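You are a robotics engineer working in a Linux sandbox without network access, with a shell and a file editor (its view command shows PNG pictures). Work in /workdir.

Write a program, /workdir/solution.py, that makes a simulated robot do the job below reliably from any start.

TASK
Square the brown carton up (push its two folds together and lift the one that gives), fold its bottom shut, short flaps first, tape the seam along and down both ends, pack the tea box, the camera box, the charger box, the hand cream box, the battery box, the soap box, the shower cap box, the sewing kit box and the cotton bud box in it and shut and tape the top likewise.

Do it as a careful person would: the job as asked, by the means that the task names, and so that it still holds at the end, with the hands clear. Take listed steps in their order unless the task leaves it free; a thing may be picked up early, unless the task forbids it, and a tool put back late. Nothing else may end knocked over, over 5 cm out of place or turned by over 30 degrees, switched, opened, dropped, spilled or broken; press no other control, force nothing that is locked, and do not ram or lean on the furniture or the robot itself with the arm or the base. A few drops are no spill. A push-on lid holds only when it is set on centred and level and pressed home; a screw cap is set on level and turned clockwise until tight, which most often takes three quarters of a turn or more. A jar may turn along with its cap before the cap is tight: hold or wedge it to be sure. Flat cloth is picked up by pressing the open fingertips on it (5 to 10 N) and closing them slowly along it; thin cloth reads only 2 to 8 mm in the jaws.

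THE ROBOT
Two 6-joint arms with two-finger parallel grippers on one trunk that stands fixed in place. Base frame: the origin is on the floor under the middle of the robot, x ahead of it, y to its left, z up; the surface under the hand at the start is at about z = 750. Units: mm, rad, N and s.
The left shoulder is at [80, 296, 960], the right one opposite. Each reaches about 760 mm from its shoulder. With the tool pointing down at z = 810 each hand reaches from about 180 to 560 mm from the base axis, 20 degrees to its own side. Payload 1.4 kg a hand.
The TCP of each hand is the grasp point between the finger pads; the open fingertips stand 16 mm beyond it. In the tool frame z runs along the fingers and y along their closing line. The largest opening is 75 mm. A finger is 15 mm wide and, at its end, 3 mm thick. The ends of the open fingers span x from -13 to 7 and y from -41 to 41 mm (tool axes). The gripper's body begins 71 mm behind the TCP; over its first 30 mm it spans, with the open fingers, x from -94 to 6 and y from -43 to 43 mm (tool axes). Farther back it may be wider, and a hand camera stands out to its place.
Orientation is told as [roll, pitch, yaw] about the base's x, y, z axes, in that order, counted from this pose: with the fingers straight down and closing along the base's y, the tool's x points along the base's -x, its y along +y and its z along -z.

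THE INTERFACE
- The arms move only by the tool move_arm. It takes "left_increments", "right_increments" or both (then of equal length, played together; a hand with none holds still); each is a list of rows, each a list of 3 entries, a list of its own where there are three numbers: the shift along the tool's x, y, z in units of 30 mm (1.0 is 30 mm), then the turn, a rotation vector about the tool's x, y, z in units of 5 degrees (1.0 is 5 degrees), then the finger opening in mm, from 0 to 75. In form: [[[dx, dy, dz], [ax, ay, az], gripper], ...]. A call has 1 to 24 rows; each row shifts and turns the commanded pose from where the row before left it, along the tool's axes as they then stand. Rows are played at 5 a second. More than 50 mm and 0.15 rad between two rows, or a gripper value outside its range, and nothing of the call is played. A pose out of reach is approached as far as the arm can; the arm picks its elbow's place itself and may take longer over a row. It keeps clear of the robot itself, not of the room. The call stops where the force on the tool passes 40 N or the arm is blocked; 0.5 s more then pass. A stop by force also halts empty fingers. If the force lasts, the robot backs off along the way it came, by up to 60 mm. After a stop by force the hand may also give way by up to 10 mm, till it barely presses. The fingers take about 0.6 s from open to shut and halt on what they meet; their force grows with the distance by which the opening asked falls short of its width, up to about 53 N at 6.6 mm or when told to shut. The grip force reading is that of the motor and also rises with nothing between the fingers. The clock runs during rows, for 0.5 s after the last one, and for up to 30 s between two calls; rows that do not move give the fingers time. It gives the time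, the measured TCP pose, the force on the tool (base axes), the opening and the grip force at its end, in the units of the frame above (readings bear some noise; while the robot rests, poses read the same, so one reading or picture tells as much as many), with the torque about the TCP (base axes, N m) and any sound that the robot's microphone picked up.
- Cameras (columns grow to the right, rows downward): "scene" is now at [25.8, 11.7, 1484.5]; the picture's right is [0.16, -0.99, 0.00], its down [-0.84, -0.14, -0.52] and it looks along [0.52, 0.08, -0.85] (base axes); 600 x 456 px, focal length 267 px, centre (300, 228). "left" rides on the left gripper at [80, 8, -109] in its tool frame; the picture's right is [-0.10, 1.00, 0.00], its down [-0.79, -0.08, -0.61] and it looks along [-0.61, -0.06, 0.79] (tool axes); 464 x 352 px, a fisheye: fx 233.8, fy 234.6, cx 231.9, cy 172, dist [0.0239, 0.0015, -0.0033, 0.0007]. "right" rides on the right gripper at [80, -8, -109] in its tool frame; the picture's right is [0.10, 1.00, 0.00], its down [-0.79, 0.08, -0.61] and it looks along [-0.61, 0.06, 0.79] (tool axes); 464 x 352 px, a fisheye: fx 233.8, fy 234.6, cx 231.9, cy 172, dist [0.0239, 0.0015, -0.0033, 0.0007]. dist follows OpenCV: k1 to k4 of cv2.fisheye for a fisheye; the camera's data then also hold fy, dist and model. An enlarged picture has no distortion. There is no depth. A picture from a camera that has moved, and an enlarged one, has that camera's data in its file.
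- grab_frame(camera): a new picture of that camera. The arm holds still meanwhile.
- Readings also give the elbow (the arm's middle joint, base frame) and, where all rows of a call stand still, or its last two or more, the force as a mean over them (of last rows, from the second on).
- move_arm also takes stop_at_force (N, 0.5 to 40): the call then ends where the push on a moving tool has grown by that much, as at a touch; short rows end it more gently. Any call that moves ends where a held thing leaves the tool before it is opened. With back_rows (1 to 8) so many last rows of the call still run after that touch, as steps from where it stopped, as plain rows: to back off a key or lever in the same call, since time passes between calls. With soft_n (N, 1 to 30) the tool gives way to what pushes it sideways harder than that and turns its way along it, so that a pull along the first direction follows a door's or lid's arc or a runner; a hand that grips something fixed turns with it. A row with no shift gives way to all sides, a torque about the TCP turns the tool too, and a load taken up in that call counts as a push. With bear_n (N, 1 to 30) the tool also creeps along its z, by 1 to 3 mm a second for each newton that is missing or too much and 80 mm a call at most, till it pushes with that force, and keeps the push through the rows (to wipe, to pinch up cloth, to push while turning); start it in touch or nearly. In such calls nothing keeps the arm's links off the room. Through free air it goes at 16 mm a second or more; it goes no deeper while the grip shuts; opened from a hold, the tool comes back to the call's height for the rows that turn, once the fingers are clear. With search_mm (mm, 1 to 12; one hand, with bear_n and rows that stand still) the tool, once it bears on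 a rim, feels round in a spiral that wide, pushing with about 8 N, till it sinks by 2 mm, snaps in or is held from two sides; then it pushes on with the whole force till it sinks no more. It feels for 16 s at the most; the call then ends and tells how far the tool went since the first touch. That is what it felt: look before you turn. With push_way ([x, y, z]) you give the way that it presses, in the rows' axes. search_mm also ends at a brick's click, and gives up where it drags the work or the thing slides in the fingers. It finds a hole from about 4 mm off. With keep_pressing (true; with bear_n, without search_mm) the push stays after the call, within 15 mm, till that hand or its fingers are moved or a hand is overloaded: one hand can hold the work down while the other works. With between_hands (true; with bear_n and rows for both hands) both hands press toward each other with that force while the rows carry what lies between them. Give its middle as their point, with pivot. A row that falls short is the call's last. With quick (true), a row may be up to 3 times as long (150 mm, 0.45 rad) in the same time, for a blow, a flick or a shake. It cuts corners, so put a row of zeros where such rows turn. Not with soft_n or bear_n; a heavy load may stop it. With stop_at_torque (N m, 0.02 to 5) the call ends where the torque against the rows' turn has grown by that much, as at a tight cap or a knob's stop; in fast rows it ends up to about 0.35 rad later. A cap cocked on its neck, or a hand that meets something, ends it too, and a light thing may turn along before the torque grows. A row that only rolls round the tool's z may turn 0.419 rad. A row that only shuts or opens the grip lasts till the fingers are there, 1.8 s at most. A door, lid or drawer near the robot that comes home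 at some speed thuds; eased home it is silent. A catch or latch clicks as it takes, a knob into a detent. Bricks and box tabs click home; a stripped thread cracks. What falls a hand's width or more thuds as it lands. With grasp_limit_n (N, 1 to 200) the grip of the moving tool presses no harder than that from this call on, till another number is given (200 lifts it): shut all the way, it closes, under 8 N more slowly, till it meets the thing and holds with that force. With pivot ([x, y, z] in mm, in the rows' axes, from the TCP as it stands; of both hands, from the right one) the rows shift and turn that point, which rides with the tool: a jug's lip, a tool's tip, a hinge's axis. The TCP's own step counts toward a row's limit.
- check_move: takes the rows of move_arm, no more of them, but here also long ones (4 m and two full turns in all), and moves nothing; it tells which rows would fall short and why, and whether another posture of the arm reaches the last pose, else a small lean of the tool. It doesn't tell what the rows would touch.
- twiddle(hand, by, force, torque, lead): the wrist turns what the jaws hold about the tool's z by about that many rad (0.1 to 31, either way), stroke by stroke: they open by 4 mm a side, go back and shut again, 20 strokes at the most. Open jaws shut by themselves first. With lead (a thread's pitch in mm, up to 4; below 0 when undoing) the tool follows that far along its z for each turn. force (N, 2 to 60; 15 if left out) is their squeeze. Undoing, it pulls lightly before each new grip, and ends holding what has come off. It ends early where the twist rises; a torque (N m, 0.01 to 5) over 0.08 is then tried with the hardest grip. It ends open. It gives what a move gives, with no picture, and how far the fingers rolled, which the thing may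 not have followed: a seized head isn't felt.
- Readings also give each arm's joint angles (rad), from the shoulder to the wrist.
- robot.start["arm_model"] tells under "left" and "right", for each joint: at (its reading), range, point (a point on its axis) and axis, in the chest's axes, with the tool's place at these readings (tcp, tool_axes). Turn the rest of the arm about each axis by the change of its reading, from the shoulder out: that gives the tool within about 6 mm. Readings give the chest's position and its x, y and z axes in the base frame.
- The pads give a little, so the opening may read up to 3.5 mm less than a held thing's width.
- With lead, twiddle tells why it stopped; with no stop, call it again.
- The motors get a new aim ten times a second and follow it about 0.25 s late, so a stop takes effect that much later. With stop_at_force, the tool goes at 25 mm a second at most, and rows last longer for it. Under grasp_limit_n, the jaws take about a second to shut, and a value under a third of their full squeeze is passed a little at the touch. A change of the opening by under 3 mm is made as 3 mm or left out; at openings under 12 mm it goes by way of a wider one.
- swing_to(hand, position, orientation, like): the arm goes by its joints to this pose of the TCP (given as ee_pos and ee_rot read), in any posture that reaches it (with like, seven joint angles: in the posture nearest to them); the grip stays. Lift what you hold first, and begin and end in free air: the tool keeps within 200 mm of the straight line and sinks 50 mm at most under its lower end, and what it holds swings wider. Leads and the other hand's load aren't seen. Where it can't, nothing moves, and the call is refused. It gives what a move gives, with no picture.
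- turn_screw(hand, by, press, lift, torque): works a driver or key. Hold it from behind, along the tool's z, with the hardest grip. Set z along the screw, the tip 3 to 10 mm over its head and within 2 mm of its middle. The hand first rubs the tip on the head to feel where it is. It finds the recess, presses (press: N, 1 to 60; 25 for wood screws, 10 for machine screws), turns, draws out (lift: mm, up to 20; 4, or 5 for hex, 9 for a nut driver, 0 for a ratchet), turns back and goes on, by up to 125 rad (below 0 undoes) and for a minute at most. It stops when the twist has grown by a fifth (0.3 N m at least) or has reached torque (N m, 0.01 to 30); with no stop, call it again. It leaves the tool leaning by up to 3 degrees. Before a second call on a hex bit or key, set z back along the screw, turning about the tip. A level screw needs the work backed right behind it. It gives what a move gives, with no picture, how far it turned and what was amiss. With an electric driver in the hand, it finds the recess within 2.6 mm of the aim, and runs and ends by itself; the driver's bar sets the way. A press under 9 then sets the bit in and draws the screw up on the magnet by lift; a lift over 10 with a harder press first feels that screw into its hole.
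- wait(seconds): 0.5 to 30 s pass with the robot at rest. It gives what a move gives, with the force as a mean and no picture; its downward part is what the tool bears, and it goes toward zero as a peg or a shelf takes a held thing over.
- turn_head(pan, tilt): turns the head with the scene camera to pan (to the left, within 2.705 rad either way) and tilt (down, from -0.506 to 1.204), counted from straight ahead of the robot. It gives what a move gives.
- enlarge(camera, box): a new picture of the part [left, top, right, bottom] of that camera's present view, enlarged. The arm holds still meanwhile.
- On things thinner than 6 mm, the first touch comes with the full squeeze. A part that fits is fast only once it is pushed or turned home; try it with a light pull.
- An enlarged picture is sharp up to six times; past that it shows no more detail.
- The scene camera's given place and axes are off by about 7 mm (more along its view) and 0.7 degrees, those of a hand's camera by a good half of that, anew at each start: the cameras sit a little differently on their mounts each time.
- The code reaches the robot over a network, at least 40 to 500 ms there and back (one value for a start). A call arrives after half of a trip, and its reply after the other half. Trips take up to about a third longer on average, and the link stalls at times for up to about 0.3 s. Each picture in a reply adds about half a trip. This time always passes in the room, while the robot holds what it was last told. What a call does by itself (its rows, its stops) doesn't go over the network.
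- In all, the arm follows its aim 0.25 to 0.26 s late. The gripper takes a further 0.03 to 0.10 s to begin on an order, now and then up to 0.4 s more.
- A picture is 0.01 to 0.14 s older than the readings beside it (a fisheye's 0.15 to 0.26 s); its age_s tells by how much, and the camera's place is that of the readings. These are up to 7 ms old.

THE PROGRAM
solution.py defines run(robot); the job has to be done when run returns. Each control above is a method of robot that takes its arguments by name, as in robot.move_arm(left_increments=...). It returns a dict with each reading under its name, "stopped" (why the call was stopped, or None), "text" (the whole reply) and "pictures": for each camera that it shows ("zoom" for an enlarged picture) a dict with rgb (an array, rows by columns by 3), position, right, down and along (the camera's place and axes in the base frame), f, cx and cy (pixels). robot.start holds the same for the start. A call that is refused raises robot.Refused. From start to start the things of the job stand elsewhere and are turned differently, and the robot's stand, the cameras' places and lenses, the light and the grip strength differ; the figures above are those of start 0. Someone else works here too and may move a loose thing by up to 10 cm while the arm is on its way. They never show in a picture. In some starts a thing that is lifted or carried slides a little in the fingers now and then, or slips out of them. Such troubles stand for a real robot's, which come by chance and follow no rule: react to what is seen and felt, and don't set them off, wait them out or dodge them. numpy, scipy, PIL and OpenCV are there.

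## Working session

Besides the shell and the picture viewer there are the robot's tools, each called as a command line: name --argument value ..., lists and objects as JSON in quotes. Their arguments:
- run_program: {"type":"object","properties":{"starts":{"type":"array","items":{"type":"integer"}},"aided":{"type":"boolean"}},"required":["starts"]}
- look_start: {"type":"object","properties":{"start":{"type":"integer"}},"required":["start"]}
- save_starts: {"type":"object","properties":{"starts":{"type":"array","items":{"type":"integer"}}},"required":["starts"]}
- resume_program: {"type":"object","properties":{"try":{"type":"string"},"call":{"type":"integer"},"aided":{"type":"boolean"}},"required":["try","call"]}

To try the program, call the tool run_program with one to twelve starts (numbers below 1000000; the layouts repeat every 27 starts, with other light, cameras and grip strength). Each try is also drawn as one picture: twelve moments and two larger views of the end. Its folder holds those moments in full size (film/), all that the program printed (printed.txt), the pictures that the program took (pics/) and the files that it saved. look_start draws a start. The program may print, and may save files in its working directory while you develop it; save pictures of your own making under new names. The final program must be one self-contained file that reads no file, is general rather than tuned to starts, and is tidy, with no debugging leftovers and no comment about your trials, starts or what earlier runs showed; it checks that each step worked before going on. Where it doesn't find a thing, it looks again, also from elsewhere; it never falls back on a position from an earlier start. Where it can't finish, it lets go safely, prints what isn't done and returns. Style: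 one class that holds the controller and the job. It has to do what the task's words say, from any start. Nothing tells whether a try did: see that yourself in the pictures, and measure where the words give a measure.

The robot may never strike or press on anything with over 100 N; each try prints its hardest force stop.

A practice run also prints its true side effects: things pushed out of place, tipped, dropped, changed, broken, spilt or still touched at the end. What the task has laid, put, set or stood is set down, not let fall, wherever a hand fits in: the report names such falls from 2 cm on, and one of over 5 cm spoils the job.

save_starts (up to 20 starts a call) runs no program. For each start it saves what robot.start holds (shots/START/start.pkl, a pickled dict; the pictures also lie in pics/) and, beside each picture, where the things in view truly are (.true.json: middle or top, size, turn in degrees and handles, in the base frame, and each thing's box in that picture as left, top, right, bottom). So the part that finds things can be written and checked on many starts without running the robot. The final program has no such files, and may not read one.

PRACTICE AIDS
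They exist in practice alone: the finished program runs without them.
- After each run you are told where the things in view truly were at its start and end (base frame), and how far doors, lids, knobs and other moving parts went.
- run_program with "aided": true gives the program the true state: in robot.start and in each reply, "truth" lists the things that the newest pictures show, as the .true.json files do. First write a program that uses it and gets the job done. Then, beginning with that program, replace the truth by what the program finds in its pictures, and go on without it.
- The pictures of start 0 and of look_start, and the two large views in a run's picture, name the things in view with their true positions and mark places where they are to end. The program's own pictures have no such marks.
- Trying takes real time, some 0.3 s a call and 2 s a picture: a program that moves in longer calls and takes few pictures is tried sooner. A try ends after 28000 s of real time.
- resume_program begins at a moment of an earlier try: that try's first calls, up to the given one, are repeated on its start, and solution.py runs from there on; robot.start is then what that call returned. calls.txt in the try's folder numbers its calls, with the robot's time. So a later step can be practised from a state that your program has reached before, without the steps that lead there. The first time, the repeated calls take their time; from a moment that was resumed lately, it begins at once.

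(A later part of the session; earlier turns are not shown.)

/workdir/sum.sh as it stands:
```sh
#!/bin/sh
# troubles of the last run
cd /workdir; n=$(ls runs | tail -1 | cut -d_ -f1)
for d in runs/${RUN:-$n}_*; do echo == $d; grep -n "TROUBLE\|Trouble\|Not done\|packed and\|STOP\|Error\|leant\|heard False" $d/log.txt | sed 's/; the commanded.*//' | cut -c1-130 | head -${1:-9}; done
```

run_program --starts '[14,15,16,17,18,19,20,21,22,1001,1006]'

```text
start 14: the program ran to its end; ended at 1258 s after 708 calls; force stops 0; side effects: none; picture: runs/122_start14/film.png
truly, at the start (base frame, mm): brown carton middle [414.0, 4.0, 752.0], turned -100.0 degrees; tea box middle [363.0, 315.0, 773.0], turned 84.0 degrees; brown carton inside top [370.0, 12.0, 838.0], turned -100.0 degrees; camera box middle [443.0, 364.0, 772.0], turned 76.0 degrees; charger box middle [278.0, 334.0, 767.0], turned 1.0 degrees; hand cream box middle [618.0, 69.0, 768.0], turned -92.0 degrees; battery box middle [572.0, 181.0, 764.0], turned 122.0 degrees; soap box middle [355.0, 195.0, 762.0], turned -134.0 degrees; shower cap box middle [615.0, -88.0, 762.0], turned -18.0 degrees; sewing kit box middle [501.0, 260.0, 760.0], turned 177.0 degrees; cotton bud box middle [607.0, -196.0, 761.0], turned -65.0 degrees; blue tape gun middle [481.0, -404.0, 779.0], turned 24.0 degrees; brown carton left bottom flap middle [331.0, 54.0, 759.0], turned to 0.0 degrees (shut 90.0, open 0.0); brown carton left wall middle [420.0, 38.0, 759.0], turned to 2.0 degrees (shut 90.0, open 0.0); brown carton right bottom flap middle [290.0, -183.0, 755.0], turned to -0.0 degrees (shut 90.0, open 0.0); brown carton right wall middle [378.0, -198.0, 755.0], turned to 2.0 degrees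 (shut 90.0, open 0.0)
truly, at the end (base frame, mm): brown carton middle [531.0, -135.0, 802.0], turned -60.0 degrees; cotton bud box middle [440.0, -227.0, 822.0], turned -57.0 degrees; brown carton back top flap middle [421.0, -206.0, 853.0], turned to 89.9 degrees (shut 90.0, open 0.0); brown carton back wall middle [383.0, -227.0, 802.0], turned to 92.2 degrees (shut 90.0, open 0.0); brown carton right top flap middle [494.0, -250.0, 849.0], turned to 90.0 degrees (shut 90.0, open 0.0); brown carton left top flap middle [419.0, -112.0, 849.0], turned to 90.0 degrees (shut 90.0, open 0.0); brown carton front top flap middle [493.0, -157.0, 853.0], turned to 90.3 degrees (shut 90.0, open 0.0); brown carton right wall middle [517.0, -287.0, 802.0], turned to 87.8 degrees (shut 90.0, open 0.0); blue tape gun middle [478.0, -394.0, 779.0], turned 24.0 degrees; brown carton left wall middle [396.0, -75.0, 802.0], turned to 87.8 degrees (shut 90.0, open 0.0)
truly, parts that move: brown carton left bottom flap turns from 90 (shut) to 0 (open) degrees: 0 at the start, -3.1 to 99.2 on the way, 89.7 at the end; brown carton left wall turns from 90 (shut) to 0 (open) degrees: 2 at the start, 2 to 123.1 on the way, 87.8 at the end; brown carton right bottom flap turns from 90 (shut) to 0 (open) degrees: -0 at the start, -0 to 119.8 on the way, 89.7 at the end; brown carton right wall turns from 90 (shut) to 0 (open) degrees: 2 at the start, 2 to 89.2 on the way, 87.8 at the end; brown carton back wall turns from 90 (shut) to 0 (open) degrees: 178 at the start, 56.9 to 178 on the way, 92.2 at the end; brown carton back bottom flap turns from 90 (shut) to 0 (open) degrees: 0 at the start, -1.5 to 90.3 on the way, 90 at the end; brown carton front bottom flap turns from 90 (shut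) to 0 (open) degrees: 0 at the start, -1.5 to 90 on the way, 90 at the end; brown carton left top flap turns from 90 (shut) to 0 (open) degrees: 0 at the start, -43.4 to 100.7 on the way, 90 at the end

start 15: the program ran to its end; ended at 756 s after 388 calls; force stops 1, the hardest at 52 N; side effects: none; picture: runs/122_start15/film.png
truly, at the start (base frame, mm): brown carton middle [420.0, -10.0, 752.0], turned -90.0 degrees; tea box middle [327.0, 301.0, 773.0], turned -72.0 degrees; brown carton inside top [375.0, -10.0, 838.0], turned -90.0 degrees; camera box middle [403.0, 324.0, 772.0], turned -98.0 degrees; charger box middle [562.0, 194.0, 767.0], turned 129.0 degrees; hand cream box middle [585.0, 312.0, 768.0], turned -150.0 degrees; battery box middle [656.0, 132.0, 764.0], turned 98.0 degrees; soap box middle [320.0, 180.0, 762.0], turned -93.0 degrees; shower cap box middle [397.0, 166.0, 762.0], turned 23.0 degrees; sewing kit box middle [488.0, 339.0, 760.0], turned -134.0 degrees; cotton bud box middle [652.0, -198.0, 761.0], turned -147.0 degrees; brown carton front bottom flap middle [326.0, -10.0, 752.0], turned to 0.0 degrees (shut 90.0, open 0.0); brown carton left bottom flap middle [330.0, 25.0, 759.0], turned to 0.0 degrees (shut 90.0, open 0.0); brown carton back bottom flap middle [326.0, -180.0, 762.0], turned to 0.0 degrees (shut 90.0, open 0.0); brown carton left wall middle [420.0, 25.0, 759.0], turned to 2.0 degrees (shut 90.0, open 0.0); brown carton back wall middle [420.0, -180.0, 762.0], turned to 178.0 degrees (shut 90.0, open 0.0)
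truly, at the end (base frame, mm): brown carton middle [319.0, 1.0, 886.0], turned -61.0 degrees; tea box middle [327.0, 301.0, 773.0], turned -72.0 degrees; brown carton inside top [395.0, 43.0, 931.0], turned -61.0 degrees; camera box middle [403.0, 324.0, 772.0], turned -98.0 degrees; charger box middle [563.0, 120.0, 767.0], turned -178.0 degrees; hand cream box middle [585.0, 312.0, 768.0], turned -150.0 degrees; battery box middle [301.0, 493.0, 764.0], turned 159.0 degrees; soap box middle [401.0, 463.0, 762.0], turned 25.0 degrees; shower cap box middle [539.0, 479.0, 762.0], turned 20.0 degrees; sewing kit box middle [488.0, 339.0, 760.0], turned -134.0 degrees; cotton bud box middle [575.0, 403.0, 761.0], turned -170.0 degrees; brown carton left bottom flap middle [356.0, 110.0, 945.0], turned to 73.8 degrees (shut 90.0, open 0.0); brown carton left wall middle [337.0, 147.0, 886.0], turned to 87.8 degrees (shut 90.0, open 0.0); brown carton back bottom flap middle [474.0, 79.0, 980.0], turned to 0.3 degrees (shut 90.0, open 0.0); brown carton right bottom flap middle [444.0, -44.0, 968.0], turned to 35.2 degrees (shut 90.0, open 0.0); brown carton left top flap middle [337.0, 147.0, 797.0], turned to -1.1 degrees (shut 90.0, open 0.0)
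truly, parts that move: brown carton front bottom flap turns from 90 (shut) to 0 (open) degrees: 0 at the start, -1.5 to 1.5 on the way, 0.5 at the end; brown carton left bottom flap turns from 90 (shut) to 0 (open) degrees: 0 at the start, -2.6 to 138.3 on the way, 73.8 at the end; brown carton back bottom flap turns from 90 (shut) to 0 (open) degrees: 0 at the start, -7.3 to 4 on the way, 0.3 at the end; brown carton left wall turns from 90 (shut) to 0 (open) degrees: 2 at the start, 2 to 92.5 on the way, 87.8 at the end; brown carton back wall turns from 90 (shut) to 0 (open) degrees: 178 at the start, 54.7 to 178 on the way, 92.2 at the end; brown carton back top flap turns from 90 (shut) to 0 (open) degrees: 0 at the start, -0.9 to 0 on the way, -0.8 at the end; brown carton left top flap turns from 90 (shut) to 0 (open) degrees: 0 at the start, -1.1 to 0.3 on the way, -1.1 at the end; brown carton front top flap turns from 90 (shut) to 0 (open) degrees: 0 at the start, -0.2 to 3.3 on the way, -0.2 at the end

start 16: the program ran to its end; ended at 1232 s after 686 calls; force stops 0; side effects: none; picture: runs/122_start16/film.png
truly, at the start (base frame, mm): brown carton middle [470.0, -10.0, 752.0], turned -90.0 degrees; tea box middle [373.0, 373.0, 773.0], turned -89.0 degrees; brown carton inside top [425.0, -10.0, 838.0], turned -90.0 degrees; camera box middle [375.0, 250.0, 772.0], turned -80.0 degrees; charger box middle [551.0, 303.0, 767.0], turned -11.0 degrees; hand cream box middle [717.0, 136.0, 768.0], turned -120.0 degrees; battery box middle [652.0, -204.0, 764.0], turned 109.0 degrees; soap box middle [382.0, 156.0, 762.0], turned -43.0 degrees; shower cap box middle [687.0, 2.0, 762.0], turned -43.0 degrees; sewing kit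 box middle [645.0, 179.0, 760.0], turned 84.0 degrees; cotton bud box middle [667.0, -90.0, 761.0], turned 59.0 degrees; brown carton back bottom flap middle [376.0, -180.0, 762.0], turned to 0.0 degrees (shut 90.0, open 0.0); brown carton front bottom flap middle [376.0, -10.0, 752.0], turned to 0.0 degrees (shut 90.0, open 0.0); brown carton left bottom flap middle [380.0, 25.0, 759.0], turned to 0.0 degrees (shut 90.0, open 0.0); brown carton back wall middle [470.0, -180.0, 762.0], turned to 178.0 degrees (shut 90.0, open 0.0); brown carton left wall middle [470.0, 25.0, 759.0], turned to 2.0 degrees (shut 90.0, open 0.0)
truly, at the end (base frame, mm): brown carton middle [536.0, -157.0, 802.0], turned -63.0 degrees; cotton bud box middle [445.0, -237.0, 821.0], turned -61.0 degrees; brown carton back top flap middle [423.0, -223.0, 853.0], turned to 89.9 degrees (shut 90.0, open 0.0); brown carton back wall middle [385.0, -242.0, 802.0], turned to 92.2 degrees (shut 90.0, open 0.0); brown carton right top flap middle [495.0, -271.0, 849.0], turned to 90.0 degrees (shut 90.0, open 0.0); brown carton left top flap middle [426.0, -129.0, 849.0], turned to 90.0 degrees (shut 90.0, open 0.0); brown carton front top flap middle [498.0, -177.0, 853.0], turned to 90.3 degrees (shut 90.0, open 0.0); brown carton right wall middle [516.0, -308.0, 802.0], turned to 87.8 degrees (shut 90.0, open 0.0); blue tape gun middle [490.0, -409.0, 779.0], turned 2.0 degrees; brown carton left wall middle [405.0, -92.0, 802.0], turned to 87.8 degrees (shut 90.0, open 0.0)
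truly, parts that move: brown carton back bottom flap turns from 90 (shut) to 0 (open) degrees: 0 at the start, -1.7 to 90.3 on the way, 90 at the end; brown carton front bottom flap turns from 90 (shut) to 0 (open) degrees: 0 at the start, -1.4 to 89.8 on the way, 89.7 at the end; brown carton left bottom flap turns from 90 (shut) to 0 (open) degrees: 0 at the start, -3.8 to 100 on the way, 89.7 at the end; brown carton back wall turns from 90 (shut) to 0 (open) degrees: 178 at the start, 61.5 to 178 on the way, 92.2 at the end; brown carton left wall turns from 90 (shut) to 0 (open) degrees: 2 at the start, 2 to 118.5 on the way, 87.8 at the end; brown carton back top flap turns from 90 (shut) to 0 (open) degrees: 0 at the start, 0 to 90 on the way, 89.9 at the end; brown carton left top flap turns from 90 (shut) to 0 (open) degrees: 0 at the start, -39.7 to 101.3 on the way, 90 at the end; brown carton front top flap turns from 90 (shut) to 0 (open) degrees: 0 at the start, -1.3 to 90.3 on the way, 90.3 at the end

start 17: the program ran to its end; ended at 1458 s after 988 calls; force stops 0; side effects: none; picture: runs/122_start17/film.png
truly, at the start (base frame, mm): brown carton middle [327.0, -76.0, 752.0], turned -77.0 degrees; tea box middle [428.0, 352.0, 773.0], turned -170.0 degrees; brown carton inside top [283.0, -86.0, 838.0], turned -77.0 degrees; camera box middle [628.0, 203.0, 772.0], turned 87.0 degrees; charger box middle [351.0, 131.0, 767.0], turned 56.0 degrees; hand cream box middle [359.0, 213.0, 768.0], turned -2.0 degrees; battery box middle [556.0, -54.0, 764.0], turned 4.0 degrees; soap box middle [258.0, 203.0, 762.0], turned -45.0 degrees; shower cap box middle [583.0, 96.0, 762.0], turned -104.0 degrees; sewing kit box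 middle [502.0, 259.0, 760.0], turned 20.0 degrees; cotton bud box middle [570.0, -213.0, 761.0], turned -101.0 degrees; brown carton left wall middle [319.0, -42.0, 759.0], turned to 2.0 degrees (shut 90.0, open 0.0); brown carton front bottom flap middle [235.0, -97.0, 752.0], turned to 0.0 degrees (shut 90.0, open 0.0); brown carton left bottom flap middle [231.0, -61.0, 759.0], turned to 0.0 degrees (shut 90.0, open 0.0); brown carton back wall middle [364.0, -241.0, 762.0], turned to 178.0 degrees (shut 90.0, open 0.0); brown carton back bottom flap middle [273.0, -262.0, 762.0], turned to 0.0 degrees (shut 90.0, open 0.0)
truly, at the end (base frame, mm): brown carton middle [501.0, -17.0, 802.0], turned -90.0 degrees; tea box middle [445.0, 37.0, 780.0], turned 91.0 degrees; brown carton inside top [414.0, -17.0, 758.0], turned -90.0 degrees; camera box middle [451.0, -50.0, 779.0], turned -89.0 degrees; charger box middle [382.0, -54.0, 774.0], turned -88.0 degrees; battery box middle [448.0, 37.0, 817.0], turned -89.0 degrees; soap box middle [258.0, 203.0, 762.0], turned -45.0 degrees; shower cap box middle [568.0, 345.0, 762.0], turned -85.0 degrees; sewing kit box middle [502.0, 259.0, 760.0], turned 20.0 degrees; cotton bud box middle [297.0, 358.0, 761.0], turned -121.0 degrees; brown carton right top flap middle [415.0, -167.0, 884.0], turned to -36.5 degrees (shut 90.0, open 0.0); brown carton left top flap middle [414.0, 128.0, 884.0], turned to -36.1 degrees (shut 90.0, open 0.0); brown carton right wall middle [414.0, -141.0, 803.0], turned to 88.0 degrees (shut 90.0, open 0.0); brown carton back top flap middle [328.0, -22.0, 897.0], turned to 1.2 degrees (shut 90.0, open 0.0); brown carton left wall middle [414.0, 102.0, 803.0], turned to 88.0 degrees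 (shut 90.0, open 0.0); blue tape gun middle [513.0, -478.0, 779.0], turned 5.0 degrees
truly, parts that move: brown carton left wall turns from 90 (shut) to 0 (open) degrees: 2 at the start, 2 to 92.4 on the way, 88 at the end; brown carton front bottom flap turns from 90 (shut) to 0 (open) degrees: 0 at the start, -1.5 to 89.9 on the way, 89.7 at the end; brown carton left bottom flap turns from 90 (shut) to 0 (open) degrees: 0 at the start, -2.9 to 94.3 on the way, 89.7 at the end; brown carton back wall turns from 90 (shut) to 0 (open) degrees: 178 at the start, 60.2 to 178 on the way, 92 at the end; brown carton back bottom flap turns from 90 (shut) to 0 (open) degrees: 0 at the start, -1.8 to 90.3 on the way, 90 at the end; brown carton back top flap turns from 90 (shut) to 0 (open) degrees: 0 at the start, 0 to 1.2 on the way, 1.2 at the end; brown carton left top flap turns from 90 (shut) to 0 (open) degrees: 0 at the start, -39.5 to 10.7 on the way, -36.1 at the end; brown carton front top flap turns from 90 (shut) to 0 (open) degrees: 0 at the start, -1 to 1.6 on the way, 0.8 at the end

start 18: the program ran to its end; ended at 884 s after 497 calls; force stops 0; side effects: none; picture: runs/122_start18/film.png
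truly, at the start (base frame, mm): brown carton middle [439.0, -119.0, 752.0], turned -83.0 degrees; tea box middle [591.0, 178.0, 773.0], turned -53.0 degrees; brown carton inside top [395.0, -125.0, 838.0], turned -83.0 degrees; camera box middle [490.0, 66.0, 772.0], turned -126.0 degrees; charger box middle [603.0, 279.0, 767.0], turned -104.0 degrees; hand cream box middle [393.0, 282.0, 768.0], turned -67.0 degrees; battery box middle [748.0, 44.0, 764.0], turned -121.0 degrees; soap box middle [389.0, 100.0, 762.0], turned -180.0 degrees; shower cap box middle [646.0, -296.0, 762.0], turned 79.0 degrees; sewing kit box middle [626.0, -37.0, 760.0], turned 120.0 degrees; cotton bud box middle [711.0, -141.0, 761.0], turned 52.0 degrees; brown carton left bottom flap middle [345.0, -96.0, 759.0], turned to 0.0 degrees (shut 90.0, open 0.0); brown carton front bottom flap middle [346.0, -131.0, 752.0], turned to 0.0 degrees (shut 90.0, open 0.0); brown carton back bottom flap middle [368.0, -300.0, 762.0], turned to 0.0 degrees (shut 90.0, open 0.0); brown carton left wall middle [434.0, -84.0, 759.0], turned to 2.0 degrees (shut 90.0, open 0.0); brown carton back wall middle [461.0, -287.0, 762.0], turned to 178.0 degrees (shut 90.0, open 0.0)
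truly, at the end (base frame, mm): brown carton middle [344.0, -196.0, 886.0], turned -63.0 degrees; tea box middle [617.0, 173.0, 773.0], turned -13.0 degrees; brown carton inside top [421.0, -156.0, 931.0], turned -63.0 degrees; camera box middle [570.0, 381.0, 772.0], turned -170.0 degrees; charger box middle [603.0, 279.0, 767.0], turned -104.0 degrees; hand cream box middle [393.0, 282.0, 768.0], turned -67.0 degrees; battery box middle [681.0, 286.0, 764.0], turned -91.0 degrees; soap box middle [446.0, 384.0, 762.0], turned -167.0 degrees; shower cap box middle [525.0, 221.0, 762.0], turned 140.0 degrees; sewing kit box middle [489.0, 304.0, 760.0], turned 179.0 degrees; cotton bud box middle [667.0, 378.0, 761.0], turned 15.0 degrees; brown carton front bottom flap middle [382.0, -176.0, 937.0], turned to 90.2 degrees (shut 90.0, open 0.0); brown carton right bottom flap middle [458.0, -227.0, 933.0], turned to 90.0 degrees (shut 90.0, open 0.0); brown carton right wall middle [477.0, -266.0, 886.0], turned to 89.1 degrees (shut 90.0, open 0.0); brown carton back bottom flap middle [461.0, -138.0, 937.0], turned to 90.3 degrees (shut 90.0, open 0.0); brown carton left bottom flap middle [385.0, -88.0, 933.0], turned to 90.0 degrees (shut 90.0, open 0.0)
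truly, parts that move: brown carton left bottom flap turns from 90 (shut) to 0 (open) degrees: 0 at the start, -1.7 to 90 on the way, 90 at the end; brown carton front bottom flap turns from 90 (shut) to 0 (open) degrees: 0 at the start, -1.5 to 90.3 on the way, 90.2 at the end; brown carton back bottom flap turns from 90 (shut) to 0 (open) degrees: 0 at the start, -1.8 to 90.3 on the way, 90.3 at the end; brown carton left wall turns from 90 (shut) to 0 (open) degrees: 2 at the start, 2 to 121.6 on the way, 89.1 at the end; brown carton back wall turns from 90 (shut) to 0 (open) degrees: 178 at the start, 58.4 to 178 on the way, 90.9 at the end; brown carton back top flap turns from 90 (shut) to 0 (open) degrees: 0 at the start, 0 to 0.2 on the way, 0.2 at the end; brown carton left top flap turns from 90 (shut) to 0 (open) degrees: 0 at the start, 0 to 0 on the way, 0 at the end; brown carton front top flap turns from 90 (shut) to 0 (open) degrees: 0 at the start, 0 to 0.6 on the way, 0.6 at the end

start 19: the program ran to its end; ended at 722 s after 383 calls; force stops 0; side effects: none; picture: runs/122_start19/film.png
truly, at the start (base frame, mm): brown carton middle [426.0, -73.0, 752.0], turned -102.0 degrees; tea box middle [424.0, 325.0, 773.0], turned 48.0 degrees; brown carton inside top [382.0, -64.0, 838.0], turned -102.0 degrees; camera box middle [494.0, 185.0, 772.0], turned 45.0 degrees; charger box middle [689.0, 220.0, 767.0], turned 2.0 degrees; hand cream box middle [286.0, 196.0, 768.0], turned -35.0 degrees; battery box middle [604.0, -171.0, 764.0], turned -89.0 degrees; soap box middle [407.0, 166.0, 762.0], turned -72.0 degrees; shower cap box middle [610.0, 88.0, 762.0], turned -48.0 degrees; sewing kit box middle [330.0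, 377.0, 760.0], turned -116.0 degrees; cotton bud box middle [625.0, -44.0, 761.0], turned 80.0 degrees; brown carton back bottom flap middle [299.0, -220.0, 762.0], turned to 0.0 degrees (shut 90.0, open 0.0); brown carton front bottom flap middle [334.0, -54.0, 752.0], turned to 0.0 degrees (shut 90.0, open 0.0); brown carton left bottom flap middle [345.0, -20.0, 759.0], turned to 0.0 degrees (shut 90.0, open 0.0); brown carton back wall middle [391.0, -240.0, 762.0], turned to 178.0 degrees (shut 90.0, open 0.0); brown carton left wall middle [433.0, -39.0, 759.0], turned to 2.0 degrees (shut 90.0, open 0.0)
truly, at the end (base frame, mm): brown carton middle [362.0, -188.0, 886.0], turned -60.0 degrees; tea box middle [424.0, 325.0, 773.0], turned 48.0 degrees; brown carton inside top [438.0, -145.0, 931.0], turned -60.0 degrees; camera box middle [564.0, 419.0, 772.0], turned 14.0 degrees; charger box middle [689.0, 220.0, 767.0], turned 2.0 degrees; hand cream box middle [309.0, 259.0, 768.0], turned -8.0 degrees; battery box middle [481.0, 244.0, 764.0], turned -22.0 degrees; soap box middle [418.0, 437.0, 762.0], turned 7.0 degrees; shower cap box middle [576.0, 229.0, 762.0], turned -7.0 degrees; sewing kit box middle [330.0, 377.0, 760.0], turned -116.0 degrees; cotton bud box middle [578.0, 320.0, 761.0], turned 37.0 degrees; brown carton front bottom flap middle [400.0, -167.0, 937.0], turned to 89.8 degrees (shut 90.0, open 0.0); brown carton right bottom flap middle [477.0, -214.0, 933.0], turned to 90.0 degrees (shut 90.0, open 0.0); brown carton right wall middle [498.0, -252.0, 886.0], turned to 89.4 degrees (shut 90.0, open 0.0); brown carton back bottom flap middle [477.0, -125.0, 937.0], turned to 90.3 degrees (shut 90.0, open 0.0); brown carton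 left bottom flap middle [399.0, -77.0, 933.0], turned to 90.0 degrees (shut 90.0, open 0.0)
truly, parts that move: brown carton back bottom flap turns from 90 (shut) to 0 (open) degrees: 0 at the start, -1.6 to 90.3 on the way, 90.3 at the end; brown carton front bottom flap turns from 90 (shut) to 0 (open) degrees: 0 at the start, -1.6 to 89.9 on the way, 89.8 at the end; brown carton left bottom flap turns from 90 (shut) to 0 (open) degrees: 0 at the start, -2.9 to 90 on the way, 90 at the end; brown carton back wall turns from 90 (shut) to 0 (open) degrees: 178 at the start, 57.4 to 178 on the way, 90.6 at the end; brown carton left wall turns from 90 (shut) to 0 (open) degrees: 2 at the start, 2 to 122.6 on the way, 89.4 at the end; brown carton back top flap turns from 90 (shut) to 0 (open) degrees: 0 at the start, 0 to 0 on the way, 0 at the end; brown carton left top flap turns from 90 (shut) to 0 (open) degrees: 0 at the start, 0 to 0 on the way, 0 at the end; brown carton front top flap turns from 90 (shut) to 0 (open) degrees: 0 at the start, -0.3 to 0 on the way, -0.3 at the end

start 20: the program ran to its end; ended at 1586 s after 867 calls; force stops 0; side effects: none; picture: runs/122_start20/film.png
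truly, at the start (base frame, mm): brown carton middle [470.0, -10.0, 752.0], turned -90.0 degrees; tea box middle [369.0, 317.0, 773.0], turned 101.0 degrees; brown carton inside top [425.0, -10.0, 838.0], turned -90.0 degrees; camera box middle [476.0, 261.0, 772.0], turned -2.0 degrees; charger box middle [333.0, 227.0, 767.0], turned 172.0 degrees; hand cream box middle [350.0, 153.0, 768.0], turned 179.0 degrees; battery box middle [676.0, 197.0, 764.0], turned 39.0 degrees; soap box middle [585.0, 326.0, 762.0], turned 136.0 degrees; shower cap box middle [690.0, 93.0, 762.0], turned -116.0 degrees; sewing kit box middle [689.0, -19.0, 760.0], turned -143.0 degrees; cotton bud box middle [696.0, -194.0, 761.0], turned 53.0 degrees; brown carton left bottom flap middle [380.0, 25.0, 759.0], turned to 0.0 degrees (shut 90.0, open 0.0); blue tape gun middle [489.0, -411.0, 779.0], turned 2.0 degrees; brown carton front bottom flap middle [376.0, -10.0, 752.0], turned to 0.0 degrees (shut 90.0, open 0.0); brown carton left wall middle [470.0, 25.0, 759.0], turned to 2.0 degrees (shut 90.0, open 0.0); brown carton right bottom flap middle [380.0, -215.0, 755.0], turned to -0.0 degrees (shut 90.0, open 0.0)
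truly, at the end (base frame, mm): brown carton middle [616.0, -65.0, 802.0], turned -84.0 degrees; tea box middle [550.0, -22.0, 780.0], turned -84.0 degrees; camera box middle [562.0, -110.0, 780.0], turned -83.0 degrees; battery box middle [552.0, -25.0, 817.0], turned -84.0 degrees; shower cap box middle [563.0, -110.0, 814.0], turned 98.0 degrees; cotton bud box middle [493.0, -121.0, 822.0], turned -83.0 degrees; brown carton right top flap middle [543.0, -207.0, 891.0], turned to -15.5 degrees (shut 90.0, open 0.0); brown carton back top flap middle [447.0, -83.0, 896.0], turned to 5.1 degrees (shut 90.0, open 0.0); blue tape gun middle [496.0, -410.0, 779.0], turned 2.0 degrees; brown carton right wall middle [542.0, -195.0, 802.0], turned to 89.7 degrees (shut 90.0, open 0.0); brown carton back wall middle [443.0, -83.0, 802.0], turned to 90.3 degrees (shut 90.0, open 0.0); brown carton left top flap middle [516.0, 55.0, 892.0], turned to -10.5 degrees (shut 90.0, open 0.0); brown carton right bottom flap middle [537.0, -153.0, 755.0], turned to 89.7 degrees (shut 90.0, open 0.0); brown carton front top flap middle [616.0, -65.0, 896.0], turned to -0.6 degrees (shut 90.0, open 0.0); brown carton left wall middle [517.0, 47.0, 802.0], turned to 89.7 degrees (shut 90.0, open 0.0)
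truly, parts that move: brown carton left bottom flap turns from 90 (shut) to 0 (open) degrees: 0 at the start, -3.3 to 93.7 on the way, 89.7 at the end; brown carton front bottom flap turns from 90 (shut) to 0 (open) degrees: 0 at the start, -1.5 to 90.3 on the way, 89.9 at the end; brown carton left wall turns from 90 (shut) to 0 (open) degrees: 2 at the start, 2 to 122.1 on the way, 89.7 at the end; brown carton right bottom flap turns from 90 (shut) to 0 (open) degrees: -0 at the start, -0.7 to 118.9 on the way, 89.7 at the end; brown carton back bottom flap turns from 90 (shut) to 0 (open) degrees: 0 at the start, -1.5 to 90.3 on the way, 90 at the end; brown carton back wall turns from 90 (shut) to 0 (open) degrees: 178 at the start, 57.9 to 178 on the way, 90.3 at the end; brown carton back top flap turns from 90 (shut) to 0 (open) degrees: 0 at the start, 0 to 5.4 on the way, 5.1 at the end; brown carton left top flap turns from 90 (shut) to 0 (open) degrees: 0 at the start, -39.4 to 1.9 on the way, -10.5 at the end

start 21: the program ran to its end; ended at 1386 s after 759 calls; force stops 0; side effects: none; picture: runs/122_start21/film.png
truly, at the start (base frame, mm): tea box middle [387.0, 151.0, 773.0], turned 46.0 degrees; brown carton inside top [373.0, -64.0, 838.0], turned -82.0 degrees; camera box middle [353.0, 411.0, 772.0], turned -119.0 degrees; charger box middle [663.0, 209.0, 767.0], turned 72.0 degrees; hand cream box middle [324.0, 261.0, 768.0], turned -111.0 degrees; battery box middle [640.0, 33.0, 764.0], turned -81.0 degrees; soap box middle [537.0, 130.0, 762.0], turned -5.0 degrees; shower cap box middle [645.0, 117.0, 762.0], turned -38.0 degrees; sewing kit box middle [527.0, 242.0, 760.0], turned 43.0 degrees; cotton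 bud box middle [629.0, -46.0, 761.0], turned -16.0 degrees; brown carton front bottom flap middle [325.0, -72.0, 752.0], turned to 0.0 degrees (shut 90.0, open 0.0); brown carton left bottom flap middle [323.0, -36.0, 759.0], turned to 0.0 degrees (shut 90.0, open 0.0); brown carton back bottom flap middle [349.0, -240.0, 762.0], turned to 0.0 degrees (shut 90.0, open 0.0); brown carton left wall middle [412.0, -23.0, 759.0], turned to 2.0 degrees (shut 90.0, open 0.0); brown carton back wall middle [442.0, -226.0, 762.0], turned to 178.0 degrees (shut 90.0, open 0.0); brown carton left top flap middle [501.0, -10.0, 759.0], turned to 0.0 degrees (shut 90.0, open 0.0)
truly, at the end (base frame, mm): brown carton middle [566.0, -144.0, 802.0], turned -61.0 degrees; cotton bud box middle [470.0, -228.0, 821.0], turned -59.0 degrees; brown carton back top flap middle [454.0, -210.0, 853.0], turned to 90.2 degrees (shut 90.0, open 0.0); brown carton back wall middle [416.0, -231.0, 802.0], turned to 91.3 degrees (shut 90.0, open 0.0); brown carton right top flap middle [528.0, -257.0, 849.0], turned to 90.0 degrees (shut 90.0, open 0.0); blue tape gun middle [461.0, -436.0, 779.0], turned 19.0 degrees; brown carton left top flap middle [454.0, -119.0, 849.0], turned to 90.0 degrees (shut 90.0, open 0.0); brown carton front top flap middle [528.0, -165.0, 853.0], turned to 90.3 degrees (shut 90.0, open 0.0); brown carton right wall middle [550.0, -294.0, 802.0], turned to 88.7 degrees (shut 90.0, open 0.0); brown carton left wall middle [432.0, -81.0, 802.0], turned to 88.7 degrees (shut 90.0, open 0.0)
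truly, parts that move: brown carton front bottom flap turns from 90 (shut) to 0 (open) degrees: 0 at the start, -1.5 to 90.3 on the way, 90 at the end; brown carton left bottom flap turns from 90 (shut) to 0 (open) degrees: 0 at the start, -3.1 to 91.7 on the way, 89.7 at the end; brown carton back bottom flap turns from 90 (shut) to 0 (open) degrees: 0 at the start, -1.5 to 90.3 on the way, 90 at the end; brown carton left wall turns from 90 (shut) to 0 (open) degrees: 2 at the start, 2 to 92.9 on the way, 88.7 at the end; brown carton back wall turns from 90 (shut) to 0 (open) degrees: 178 at the start, 58.9 to 178 on the way, 91.3 at the end; brown carton left top flap turns from 90 (shut) to 0 (open) degrees: 0 at the start, -40.6 to 93.9 on the way, 90 at the end; brown carton back top flap turns from 90 (shut) to 0 (open) degrees: 0 at the start, 0 to 90.3 on the way, 90.2 at the end; brown carton front top flap turns from 90 (shut) to 0 (open) degrees: 0 at the start, -1.3 to 90.3 on the way, 90.3 at the end

start 22: the program ran to its end; ended at 1490 s after 823 calls; force stops 0; side effects: none; picture: runs/122_start22/film.png
truly, at the start (base frame, mm): brown carton middle [385.0, -122.0, 752.0], turned -80.0 degrees; tea box middle [367.0, 273.0, 773.0], turned -62.0 degrees; brown carton inside top [341.0, -129.0, 838.0], turned -80.0 degrees; camera box middle [404.0, 179.0, 772.0], turned -91.0 degrees; charger box middle [556.0, 131.0, 767.0], turned -167.0 degrees; hand cream box middle [624.0, 40.0, 768.0], turned -41.0 degrees; battery box middle [633.0, -158.0, 764.0], turned 13.0 degrees; soap box middle [508.0, 275.0, 762.0], turned 23.0 degrees; shower cap box middle [505.0, 48.0, 762.0], turned -38.0 degrees; sewing kit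 box middle [679.0, 161.0, 760.0], turned -157.0 degrees; cotton bud box middle [649.0, -322.0, 761.0], turned 80.0 degrees; brown carton left bottom flap middle [291.0, -102.0, 759.0], turned to 0.0 degrees (shut 90.0, open 0.0); brown carton front bottom flap middle [293.0, -137.0, 752.0], turned to 0.0 degrees (shut 90.0, open 0.0); brown carton left wall middle [379.0, -87.0, 759.0], turned to 2.0 degrees (shut 90.0, open 0.0); brown carton back bottom flap middle [321.0, -305.0, 762.0], turned to 0.0 degrees (shut 90.0, open 0.0); brown carton back wall middle [414.0, -289.0, 762.0], turned to 178.0 degrees (shut 90.0, open 0.0)
truly, at the end (base frame, mm): brown carton middle [528.0, -134.0, 802.0], turned -61.0 degrees; cotton bud box middle [431.0, -214.0, 821.0], turned 120.0 degrees; brown carton back top flap middle [416.0, -201.0, 853.0], turned to 90.3 degrees (shut 90.0, open 0.0); brown carton back wall middle [378.0, -222.0, 802.0], turned to 91.5 degrees (shut 90.0, open 0.0); brown carton right top flap middle [490.0, -247.0, 849.0], turned to 90.0 degrees (shut 90.0, open 0.0); brown carton left top flap middle [415.0, -108.0, 849.0], turned to 90.0 degrees (shut 90.0, open 0.0); brown carton front top flap middle [490.0, -155.0, 853.0], turned to 90.3 degrees (shut 90.0, open 0.0); brown carton right wall middle [512.0, -284.0, 802.0], turned to 88.5 degrees (shut 90.0, open 0.0); brown carton left wall middle [393.0, -71.0, 802.0], turned to 88.5 degrees (shut 90.0, open 0.0)
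truly, parts that move: brown carton left bottom flap turns from 90 (shut) to 0 (open) degrees: 0 at the start, -5.3 to 93.8 on the way, 89.7 at the end; brown carton front bottom flap turns from 90 (shut) to 0 (open) degrees: 0 at the start, -1.5 to 89.9 on the way, 89.9 at the end; brown carton left wall turns from 90 (shut) to 0 (open) degrees: 2 at the start, 2 to 121.2 on the way, 88.5 at the end; brown carton back bottom flap turns from 90 (shut) to 0 (open) degrees: 0 at the start, -1.7 to 90.3 on the way, 90 at the end; brown carton back wall turns from 90 (shut) to 0 (open) degrees: 178 at the start, 58.8 to 178 on the way, 91.5 at the end; brown carton back top flap turns from 90 (shut) to 0 (open) degrees: 0 at the start, 0 to 90.3 on the way, 90.3 at the end; brown carton left top flap turns from 90 (shut) to 0 (open) degrees: 0 at the start, -75.3 to 94.2 on the way, 90 at the end; brown carton front top flap turns from 90 (shut) to 0 (open) degrees: 0 at the start, -1.3 to 90.3 on the way, 90.3 at the end

start 1001: the program ran to its end; ended at 1364 s after 817 calls; force stops 0; side effects: none; picture: runs/122_start1001/film.png
truly, at the start (base frame, mm): tea box middle [472.0, 274.0, 773.0], turned 117.0 degrees; brown carton inside top [455.0, -137.0, 838.0], turned -83.0 degrees; camera box middle [668.0, 70.0, 772.0], turned 149.0 degrees; charger box middle [589.0, 296.0, 767.0], turned -136.0 degrees; hand cream box middle [507.0, 61.0, 768.0], turned 39.0 degrees; battery box middle [697.0, -161.0, 764.0], turned -80.0 degrees; soap box middle [404.0, 134.0, 762.0], turned -99.0 degrees; shower cap box middle [693.0, -30.0, 762.0], turned 91.0 degrees; sewing kit box middle [715.0, 159.0, 760.0], turned 148.0 degrees; cotton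 bud box middle [731.0, -290.0, 761.0], turned -51.0 degrees; brown carton left bottom flap middle [406.0, -108.0, 759.0], turned to 0.0 degrees (shut 90.0, open 0.0); brown carton front bottom flap middle [406.0, -143.0, 752.0], turned to 0.0 degrees (shut 90.0, open 0.0); brown carton back bottom flap middle [428.0, -311.0, 762.0], turned to 0.0 degrees (shut 90.0, open 0.0); brown carton left wall middle [495.0, -96.0, 759.0], turned to 2.0 degrees (shut 90.0, open 0.0); brown carton back wall middle [521.0, -300.0, 762.0], turned to 178.0 degrees (shut 90.0, open 0.0); brown carton left top flap middle [584.0, -85.0, 759.0], turned to 0.0 degrees (shut 90.0, open 0.0)
truly, at the end (base frame, mm): brown carton middle [605.0, -82.0, 802.0], turned -72.0 degrees; tea box middle [540.0, -43.0, 780.0], turned -66.0 degrees; camera box middle [571.0, -116.0, 778.0], turned 109.0 degrees; battery box middle [539.0, -39.0, 817.0], turned -66.0 degrees; shower cap box middle [574.0, -119.0, 813.0], turned 111.0 degrees; cotton bud box middle [497.0, -146.0, 821.0], turned -67.0 degrees; brown carton back top flap middle [441.0, -143.0, 896.0], turned to -0.8 degrees (shut 90.0, open 0.0); brown carton right top flap middle [549.0, -194.0, 871.0], turned to 58.9 degrees (shut 90.0, open 0.0); brown carton back wall middle [442.0, -143.0, 802.0], turned to 92.3 degrees (shut 90.0, open 0.0); brown carton right wall middle [562.0, -228.0, 802.0], turned to 87.7 degrees (shut 90.0, open 0.0); brown carton left top flap middle [493.0, -19.0, 885.0], turned to 32.9 degrees (shut 90.0, open 0.0); brown carton right bottom flap middle [547.0, -188.0, 755.0], turned to 89.7 degrees (shut 90.0, open 0.0); brown carton front top flap middle [604.0, -82.0, 896.0], turned to 0.4 degrees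 (shut 90.0, open 0.0); blue tape gun middle [579.0, -490.0, 779.0], turned 20.0 degrees; brown carton left wall middle [485.0, 3.0, 802.0], turned to 87.7 degrees (shut 90.0, open 0.0)
truly, parts that move: brown carton left bottom flap turns from 90 (shut) to 0 (open) degrees: 0 at the start, -2.9 to 90.8 on the way, 89.7 at the end; brown carton front bottom flap turns from 90 (shut) to 0 (open) degrees: 0 at the start, -1.5 to 90.3 on the way, 90 at the end; brown carton back bottom flap turns from 90 (shut) to 0 (open) degrees: 0 at the start, -1.6 to 90.3 on the way, 90 at the end; brown carton left wall turns from 90 (shut) to 0 (open) degrees: 2 at the start, 2 to 91.7 on the way, 87.7 at the end; brown carton back wall turns from 90 (shut) to 0 (open) degrees: 178 at the start, 60.1 to 178 on the way, 92.3 at the end; brown carton left top flap turns from 90 (shut) to 0 (open) degrees: 0 at the start, -39.7 to 72.1 on the way, 32.9 at the end; brown carton front top flap turns from 90 (shut) to 0 (open) degrees: 0 at the start, -1.5 to 3.6 on the way, 0.4 at the end; brown carton back top flap turns from 90 (shut) to 0 (open) degrees: 0 at the start, -0.8 to 5 on the way, -0.8 at the end

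start 1006: the program ran to its end; ended at 1114 s after 610 calls; force stops 0; side effects: none; picture: runs/122_start1006/film.png
truly, at the start (base frame, mm): brown carton middle [377.0, 15.0, 752.0], turned -93.0 degrees; tea box middle [345.0, 466.0, 773.0], turned 89.0 degrees; brown carton inside top [332.0, 18.0, 838.0], turned -93.0 degrees; camera box middle [368.0, 332.0, 772.0], turned 51.0 degrees; charger box middle [317.0, 197.0, 767.0], turned 23.0 degrees; hand cream box middle [515.0, 265.0, 768.0], turned -16.0 degrees; battery box middle [578.0, 1.0, 764.0], turned 157.0 degrees; soap box middle [460.0, 199.0, 762.0], turned -177.0 degrees; shower cap box middle [604.0, -103.0, 762.0], turned -86.0 degrees; sewing kit box middle [513.0, 354.0, 760.0], turned -74.0 degrees; cotton bud box middle [579.0, 162.0, 761.0], turned 39.0 degrees; blue tape gun middle [471.0, -356.0, 779.0], turned -19.0 degrees; brown carton right bottom flap middle [275.0, -184.0, 755.0], turned to -0.0 degrees (shut 90.0, open 0.0); brown carton right wall middle [365.0, -190.0, 755.0], turned to 2.0 degrees (shut 90.0, open 0.0); brown carton left bottom flap middle [289.0, 55.0, 759.0], turned to 0.0 degrees (shut 90.0, open 0.0); brown carton back bottom flap middle [273.0, -149.0, 762.0], turned to 0.0 degrees (shut 90.0, open 0.0)
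truly, at the end (base frame, mm): brown carton middle [537.0, -117.0, 802.0], turned -58.0 degrees; cotton bud box middle [456.0, -226.0, 822.0], turned -56.0 degrees; brown carton back top flap middle [430.0, -192.0, 853.0], turned to 90.1 degrees (shut 90.0, open 0.0); brown carton back wall middle [394.0, -215.0, 802.0], turned to 92.2 degrees (shut 90.0, open 0.0); brown carton right top flap middle [506.0, -233.0, 849.0], turned to 90.0 degrees (shut 90.0, open 0.0); brown carton left top flap middle [424.0, -98.0, 849.0], turned to 90.0 degrees (shut 90.0, open 0.0); blue tape gun middle [482.0, -365.0, 779.0], turned -19.0 degrees; brown carton right wall middle [530.0, -269.0, 802.0], turned to 87.8 degrees (shut 90.0, open 0.0); brown carton front top flap middle [500.0, -140.0, 853.0], turned to 90.3 degrees (shut 90.0, open 0.0); brown carton left wall middle [400.0, -63.0, 802.0], turned to 87.8 degrees (shut 90.0, open 0.0)
truly, parts that move: brown carton right bottom flap turns from 90 (shut) to 0 (open) degrees: -0 at the start, -2.3 to 117.8 on the way, 89.7 at the end; brown carton right wall turns from 90 (shut) to 0 (open) degrees: 2 at the start, 2 to 88.3 on the way, 87.8 at the end; brown carton left bottom flap turns from 90 (shut) to 0 (open) degrees: 0 at the start, -3.4 to 91.3 on the way, 89.7 at the end; brown carton back bottom flap turns from 90 (shut) to 0 (open) degrees: 0 at the start, -1.7 to 90.3 on the way, 90 at the end; brown carton left wall turns from 90 (shut) to 0 (open) degrees: 2 at the start, 2 to 120.4 on the way, 87.8 at the end; brown carton back wall turns from 90 (shut) to 0 (open) degrees: 178 at the start, 59.6 to 178 on the way, 92.2 at the end; brown carton left top flap turns from 90 (shut) to 0 (open) degrees: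 0 at the start, -42.1 to 101.4 on the way, 90 at the end; brown carton front bottom flap turns from 90 (shut) to 0 (open) degrees: 0 at the start, -1.5 to 90.1 on the way, 90 at the end
```

```bash
cd /workdir && ./sum.sh
```

```text
== runs/122_start1001
129:TROUBLE 751 <lambda>:2016 close:1527 tape:1504 start_tape:1477
130:Trouble: the tape does not take
141:TROUBLE 776 <lambda>:2016 close:1520 erect:1229 pinch_short_flaps:1267 move:621 play:704 halt:709
142:Trouble: a hand could not get there
147:TROUBLE 788 <lambda>:2016 close:1520 erect:1229 pinch_short_flaps:1268 check_pinch:1184
148:Trouble: the left hand does not hold its flap
150:TROUBLE 797 <lambda>:2016 close:1520 erect:1229 pinch_short_flaps:1264 swing:627 move:613 leg:651
151:Trouble: the left hand cannot reach [473. -75. 955.]
154:Not done: shutting and taping the top.
== runs/122_start1006
106:The carton is packed and taped.
== runs/122_start14
119:The carton is packed and taped.
== runs/122_start15
28:STOP 156 stopped in row 14 (left hand): the force on the tool passed its limit at 52 N (the readings are from after the
48:TEXT 258 the right forearm leant on something, up to 7 N
49:TEXT 259 the right forearm leant on something, up to 5 N
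63:TROUBLE 317 <lambda>:2013 close:1527 tape:1504 start_tape:1477
64:Trouble: the tape does not take
67:TROUBLE 333 <lambda>:2013 close:1520 erect:1229 pinch_short_flaps:1264 swing:627 move:613 leg:651
68:Trouble: the left hand cannot reach [368.  33. 972.]
76:TROUBLE 346 <lambda>:2013 close:1520 erect:1229 pinch_short_flaps:1266 settle:747 move:621 play:704 halt:709
77:Trouble: a hand could not get there
== runs/122_start16
123:The carton is packed and taped.
== runs/122_start17
49:TROUBLE 289 turn_over:1574
50:Trouble: the carton does not turn over
134:TROUBLE 582 pack:1970
135:Trouble: cannot pack the soap box
190:TROUBLE 710 pack:1970
191:Trouble: cannot pack the soap box
248:TROUBLE 840 pack:1970
249:Trouble: cannot pack the soap box
302:TROUBLE 967 pack:1970
== runs/122_start18
67:410 tape heard False covered 1.00
68:TROUBLE 410 <lambda>:2013 close:1527 tape:1514
69:Trouble: the tape does not cover the seam and both ends
71:TROUBLE 424 <lambda>:2013 close:1524 fold_long_flaps:1356 pinch_long_flap:1340 check_pinch:1184
72:Trouble: the left hand does not hold its flap
74:TROUBLE 438 <lambda>:2013 close:1524 fold_long_flaps:1356 pinch_long_flap:1340 check_pinch:1184
75:Trouble: the left hand does not hold its flap
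77:TROUBLE 452 <lambda>:2013 close:1524 fold_long_flaps:1356 pinch_long_flap:1340 check_pinch:1184
78:Trouble: the left hand does not hold its flap
== runs/122_start19
52:309 tape heard False covered 1.00
53:TROUBLE 309 <lambda>:2013 close:1527 tape:1514
54:Trouble: the tape does not cover the seam and both ends
56:TROUBLE 324 <lambda>:2013 close:1524 fold_long_flaps:1356 pinch_long_flap:1340 check_pinch:1184
57:Trouble: the left hand does not hold its flap
59:TROUBLE 338 <lambda>:2013 close:1524 fold_long_flaps:1356 pinch_long_flap:1340 check_pinch:1184
60:Trouble: the left hand does not hold its flap
62:TROUBLE 352 <lambda>:2013 close:1524 fold_long_flaps:1356 pinch_long_flap:1340 check_pinch:1184
63:Trouble: the left hand does not hold its flap
== runs/122_start20
57:TROUBLE 305 <lambda>:2013 close:1527 tape:1504 start_tape:1477
58:Trouble: the tape does not take
71:TROUBLE 361 <lambda>:2013 close:1527 tape:1504 start_tape:1477
72:Trouble: the tape does not take
86:TROUBLE 428 <lambda>:2013 close:1527 tape:1505 finish_tape:1489 move:621 play:704 halt:709
87:Trouble: a hand could not get there
88:TEXT 430 the left forearm leant on something, up to 4 N
144:TROUBLE 764 <lambda>:2016 close:1521 crease_short_flaps:1289 move:613 leg:651
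145:Trouble: the right hand cannot reach [526.  53. 912.]
== runs/122_start21
40:STOP 227 stopped in row 6 (right hand): the held thing left the tool
45:TROUBLE 248 <lambda>:2013 close:1527 tape:1505 finish_tape:1483 swing:627 move:613 leg:651
46:Trouble: the left hand cannot reach [ 504.   -9. 1006.]
121:687 tape heard False covered 1.00
122:TROUBLE 687 <lambda>:2016 close:1527 tape:1514
123:Trouble: the tape does not cover the seam and both ends
137:The carton is packed and taped.
== runs/122_start22
39:TROUBLE 211 <lambda>:2013 close:1520 erect:1227 stand_up:1204 check_pinch:1184
40:Trouble: the right hand does not hold its flap
124:691 tape heard False covered 0.97
125:TROUBLE 691 <lambda>:2016 close:1527 tape:1514
126:Trouble: the tape does not cover the seam and both ends
133:STOP 732 stopped in row 13 (right hand): the held thing left the tool
136:TROUBLE 739 <lambda>:2016 close:1527 tape:1503 take_gun:1409 grasp_gun:1060 move:613 leg:651
137:Trouble: the right hand cannot reach [ 413. -791.  830.]
139:TROUBLE 754 <lambda>:2016 close:1524 fold_long_flaps:1356 pinch_long_flap:1340 check_pinch:1184
```

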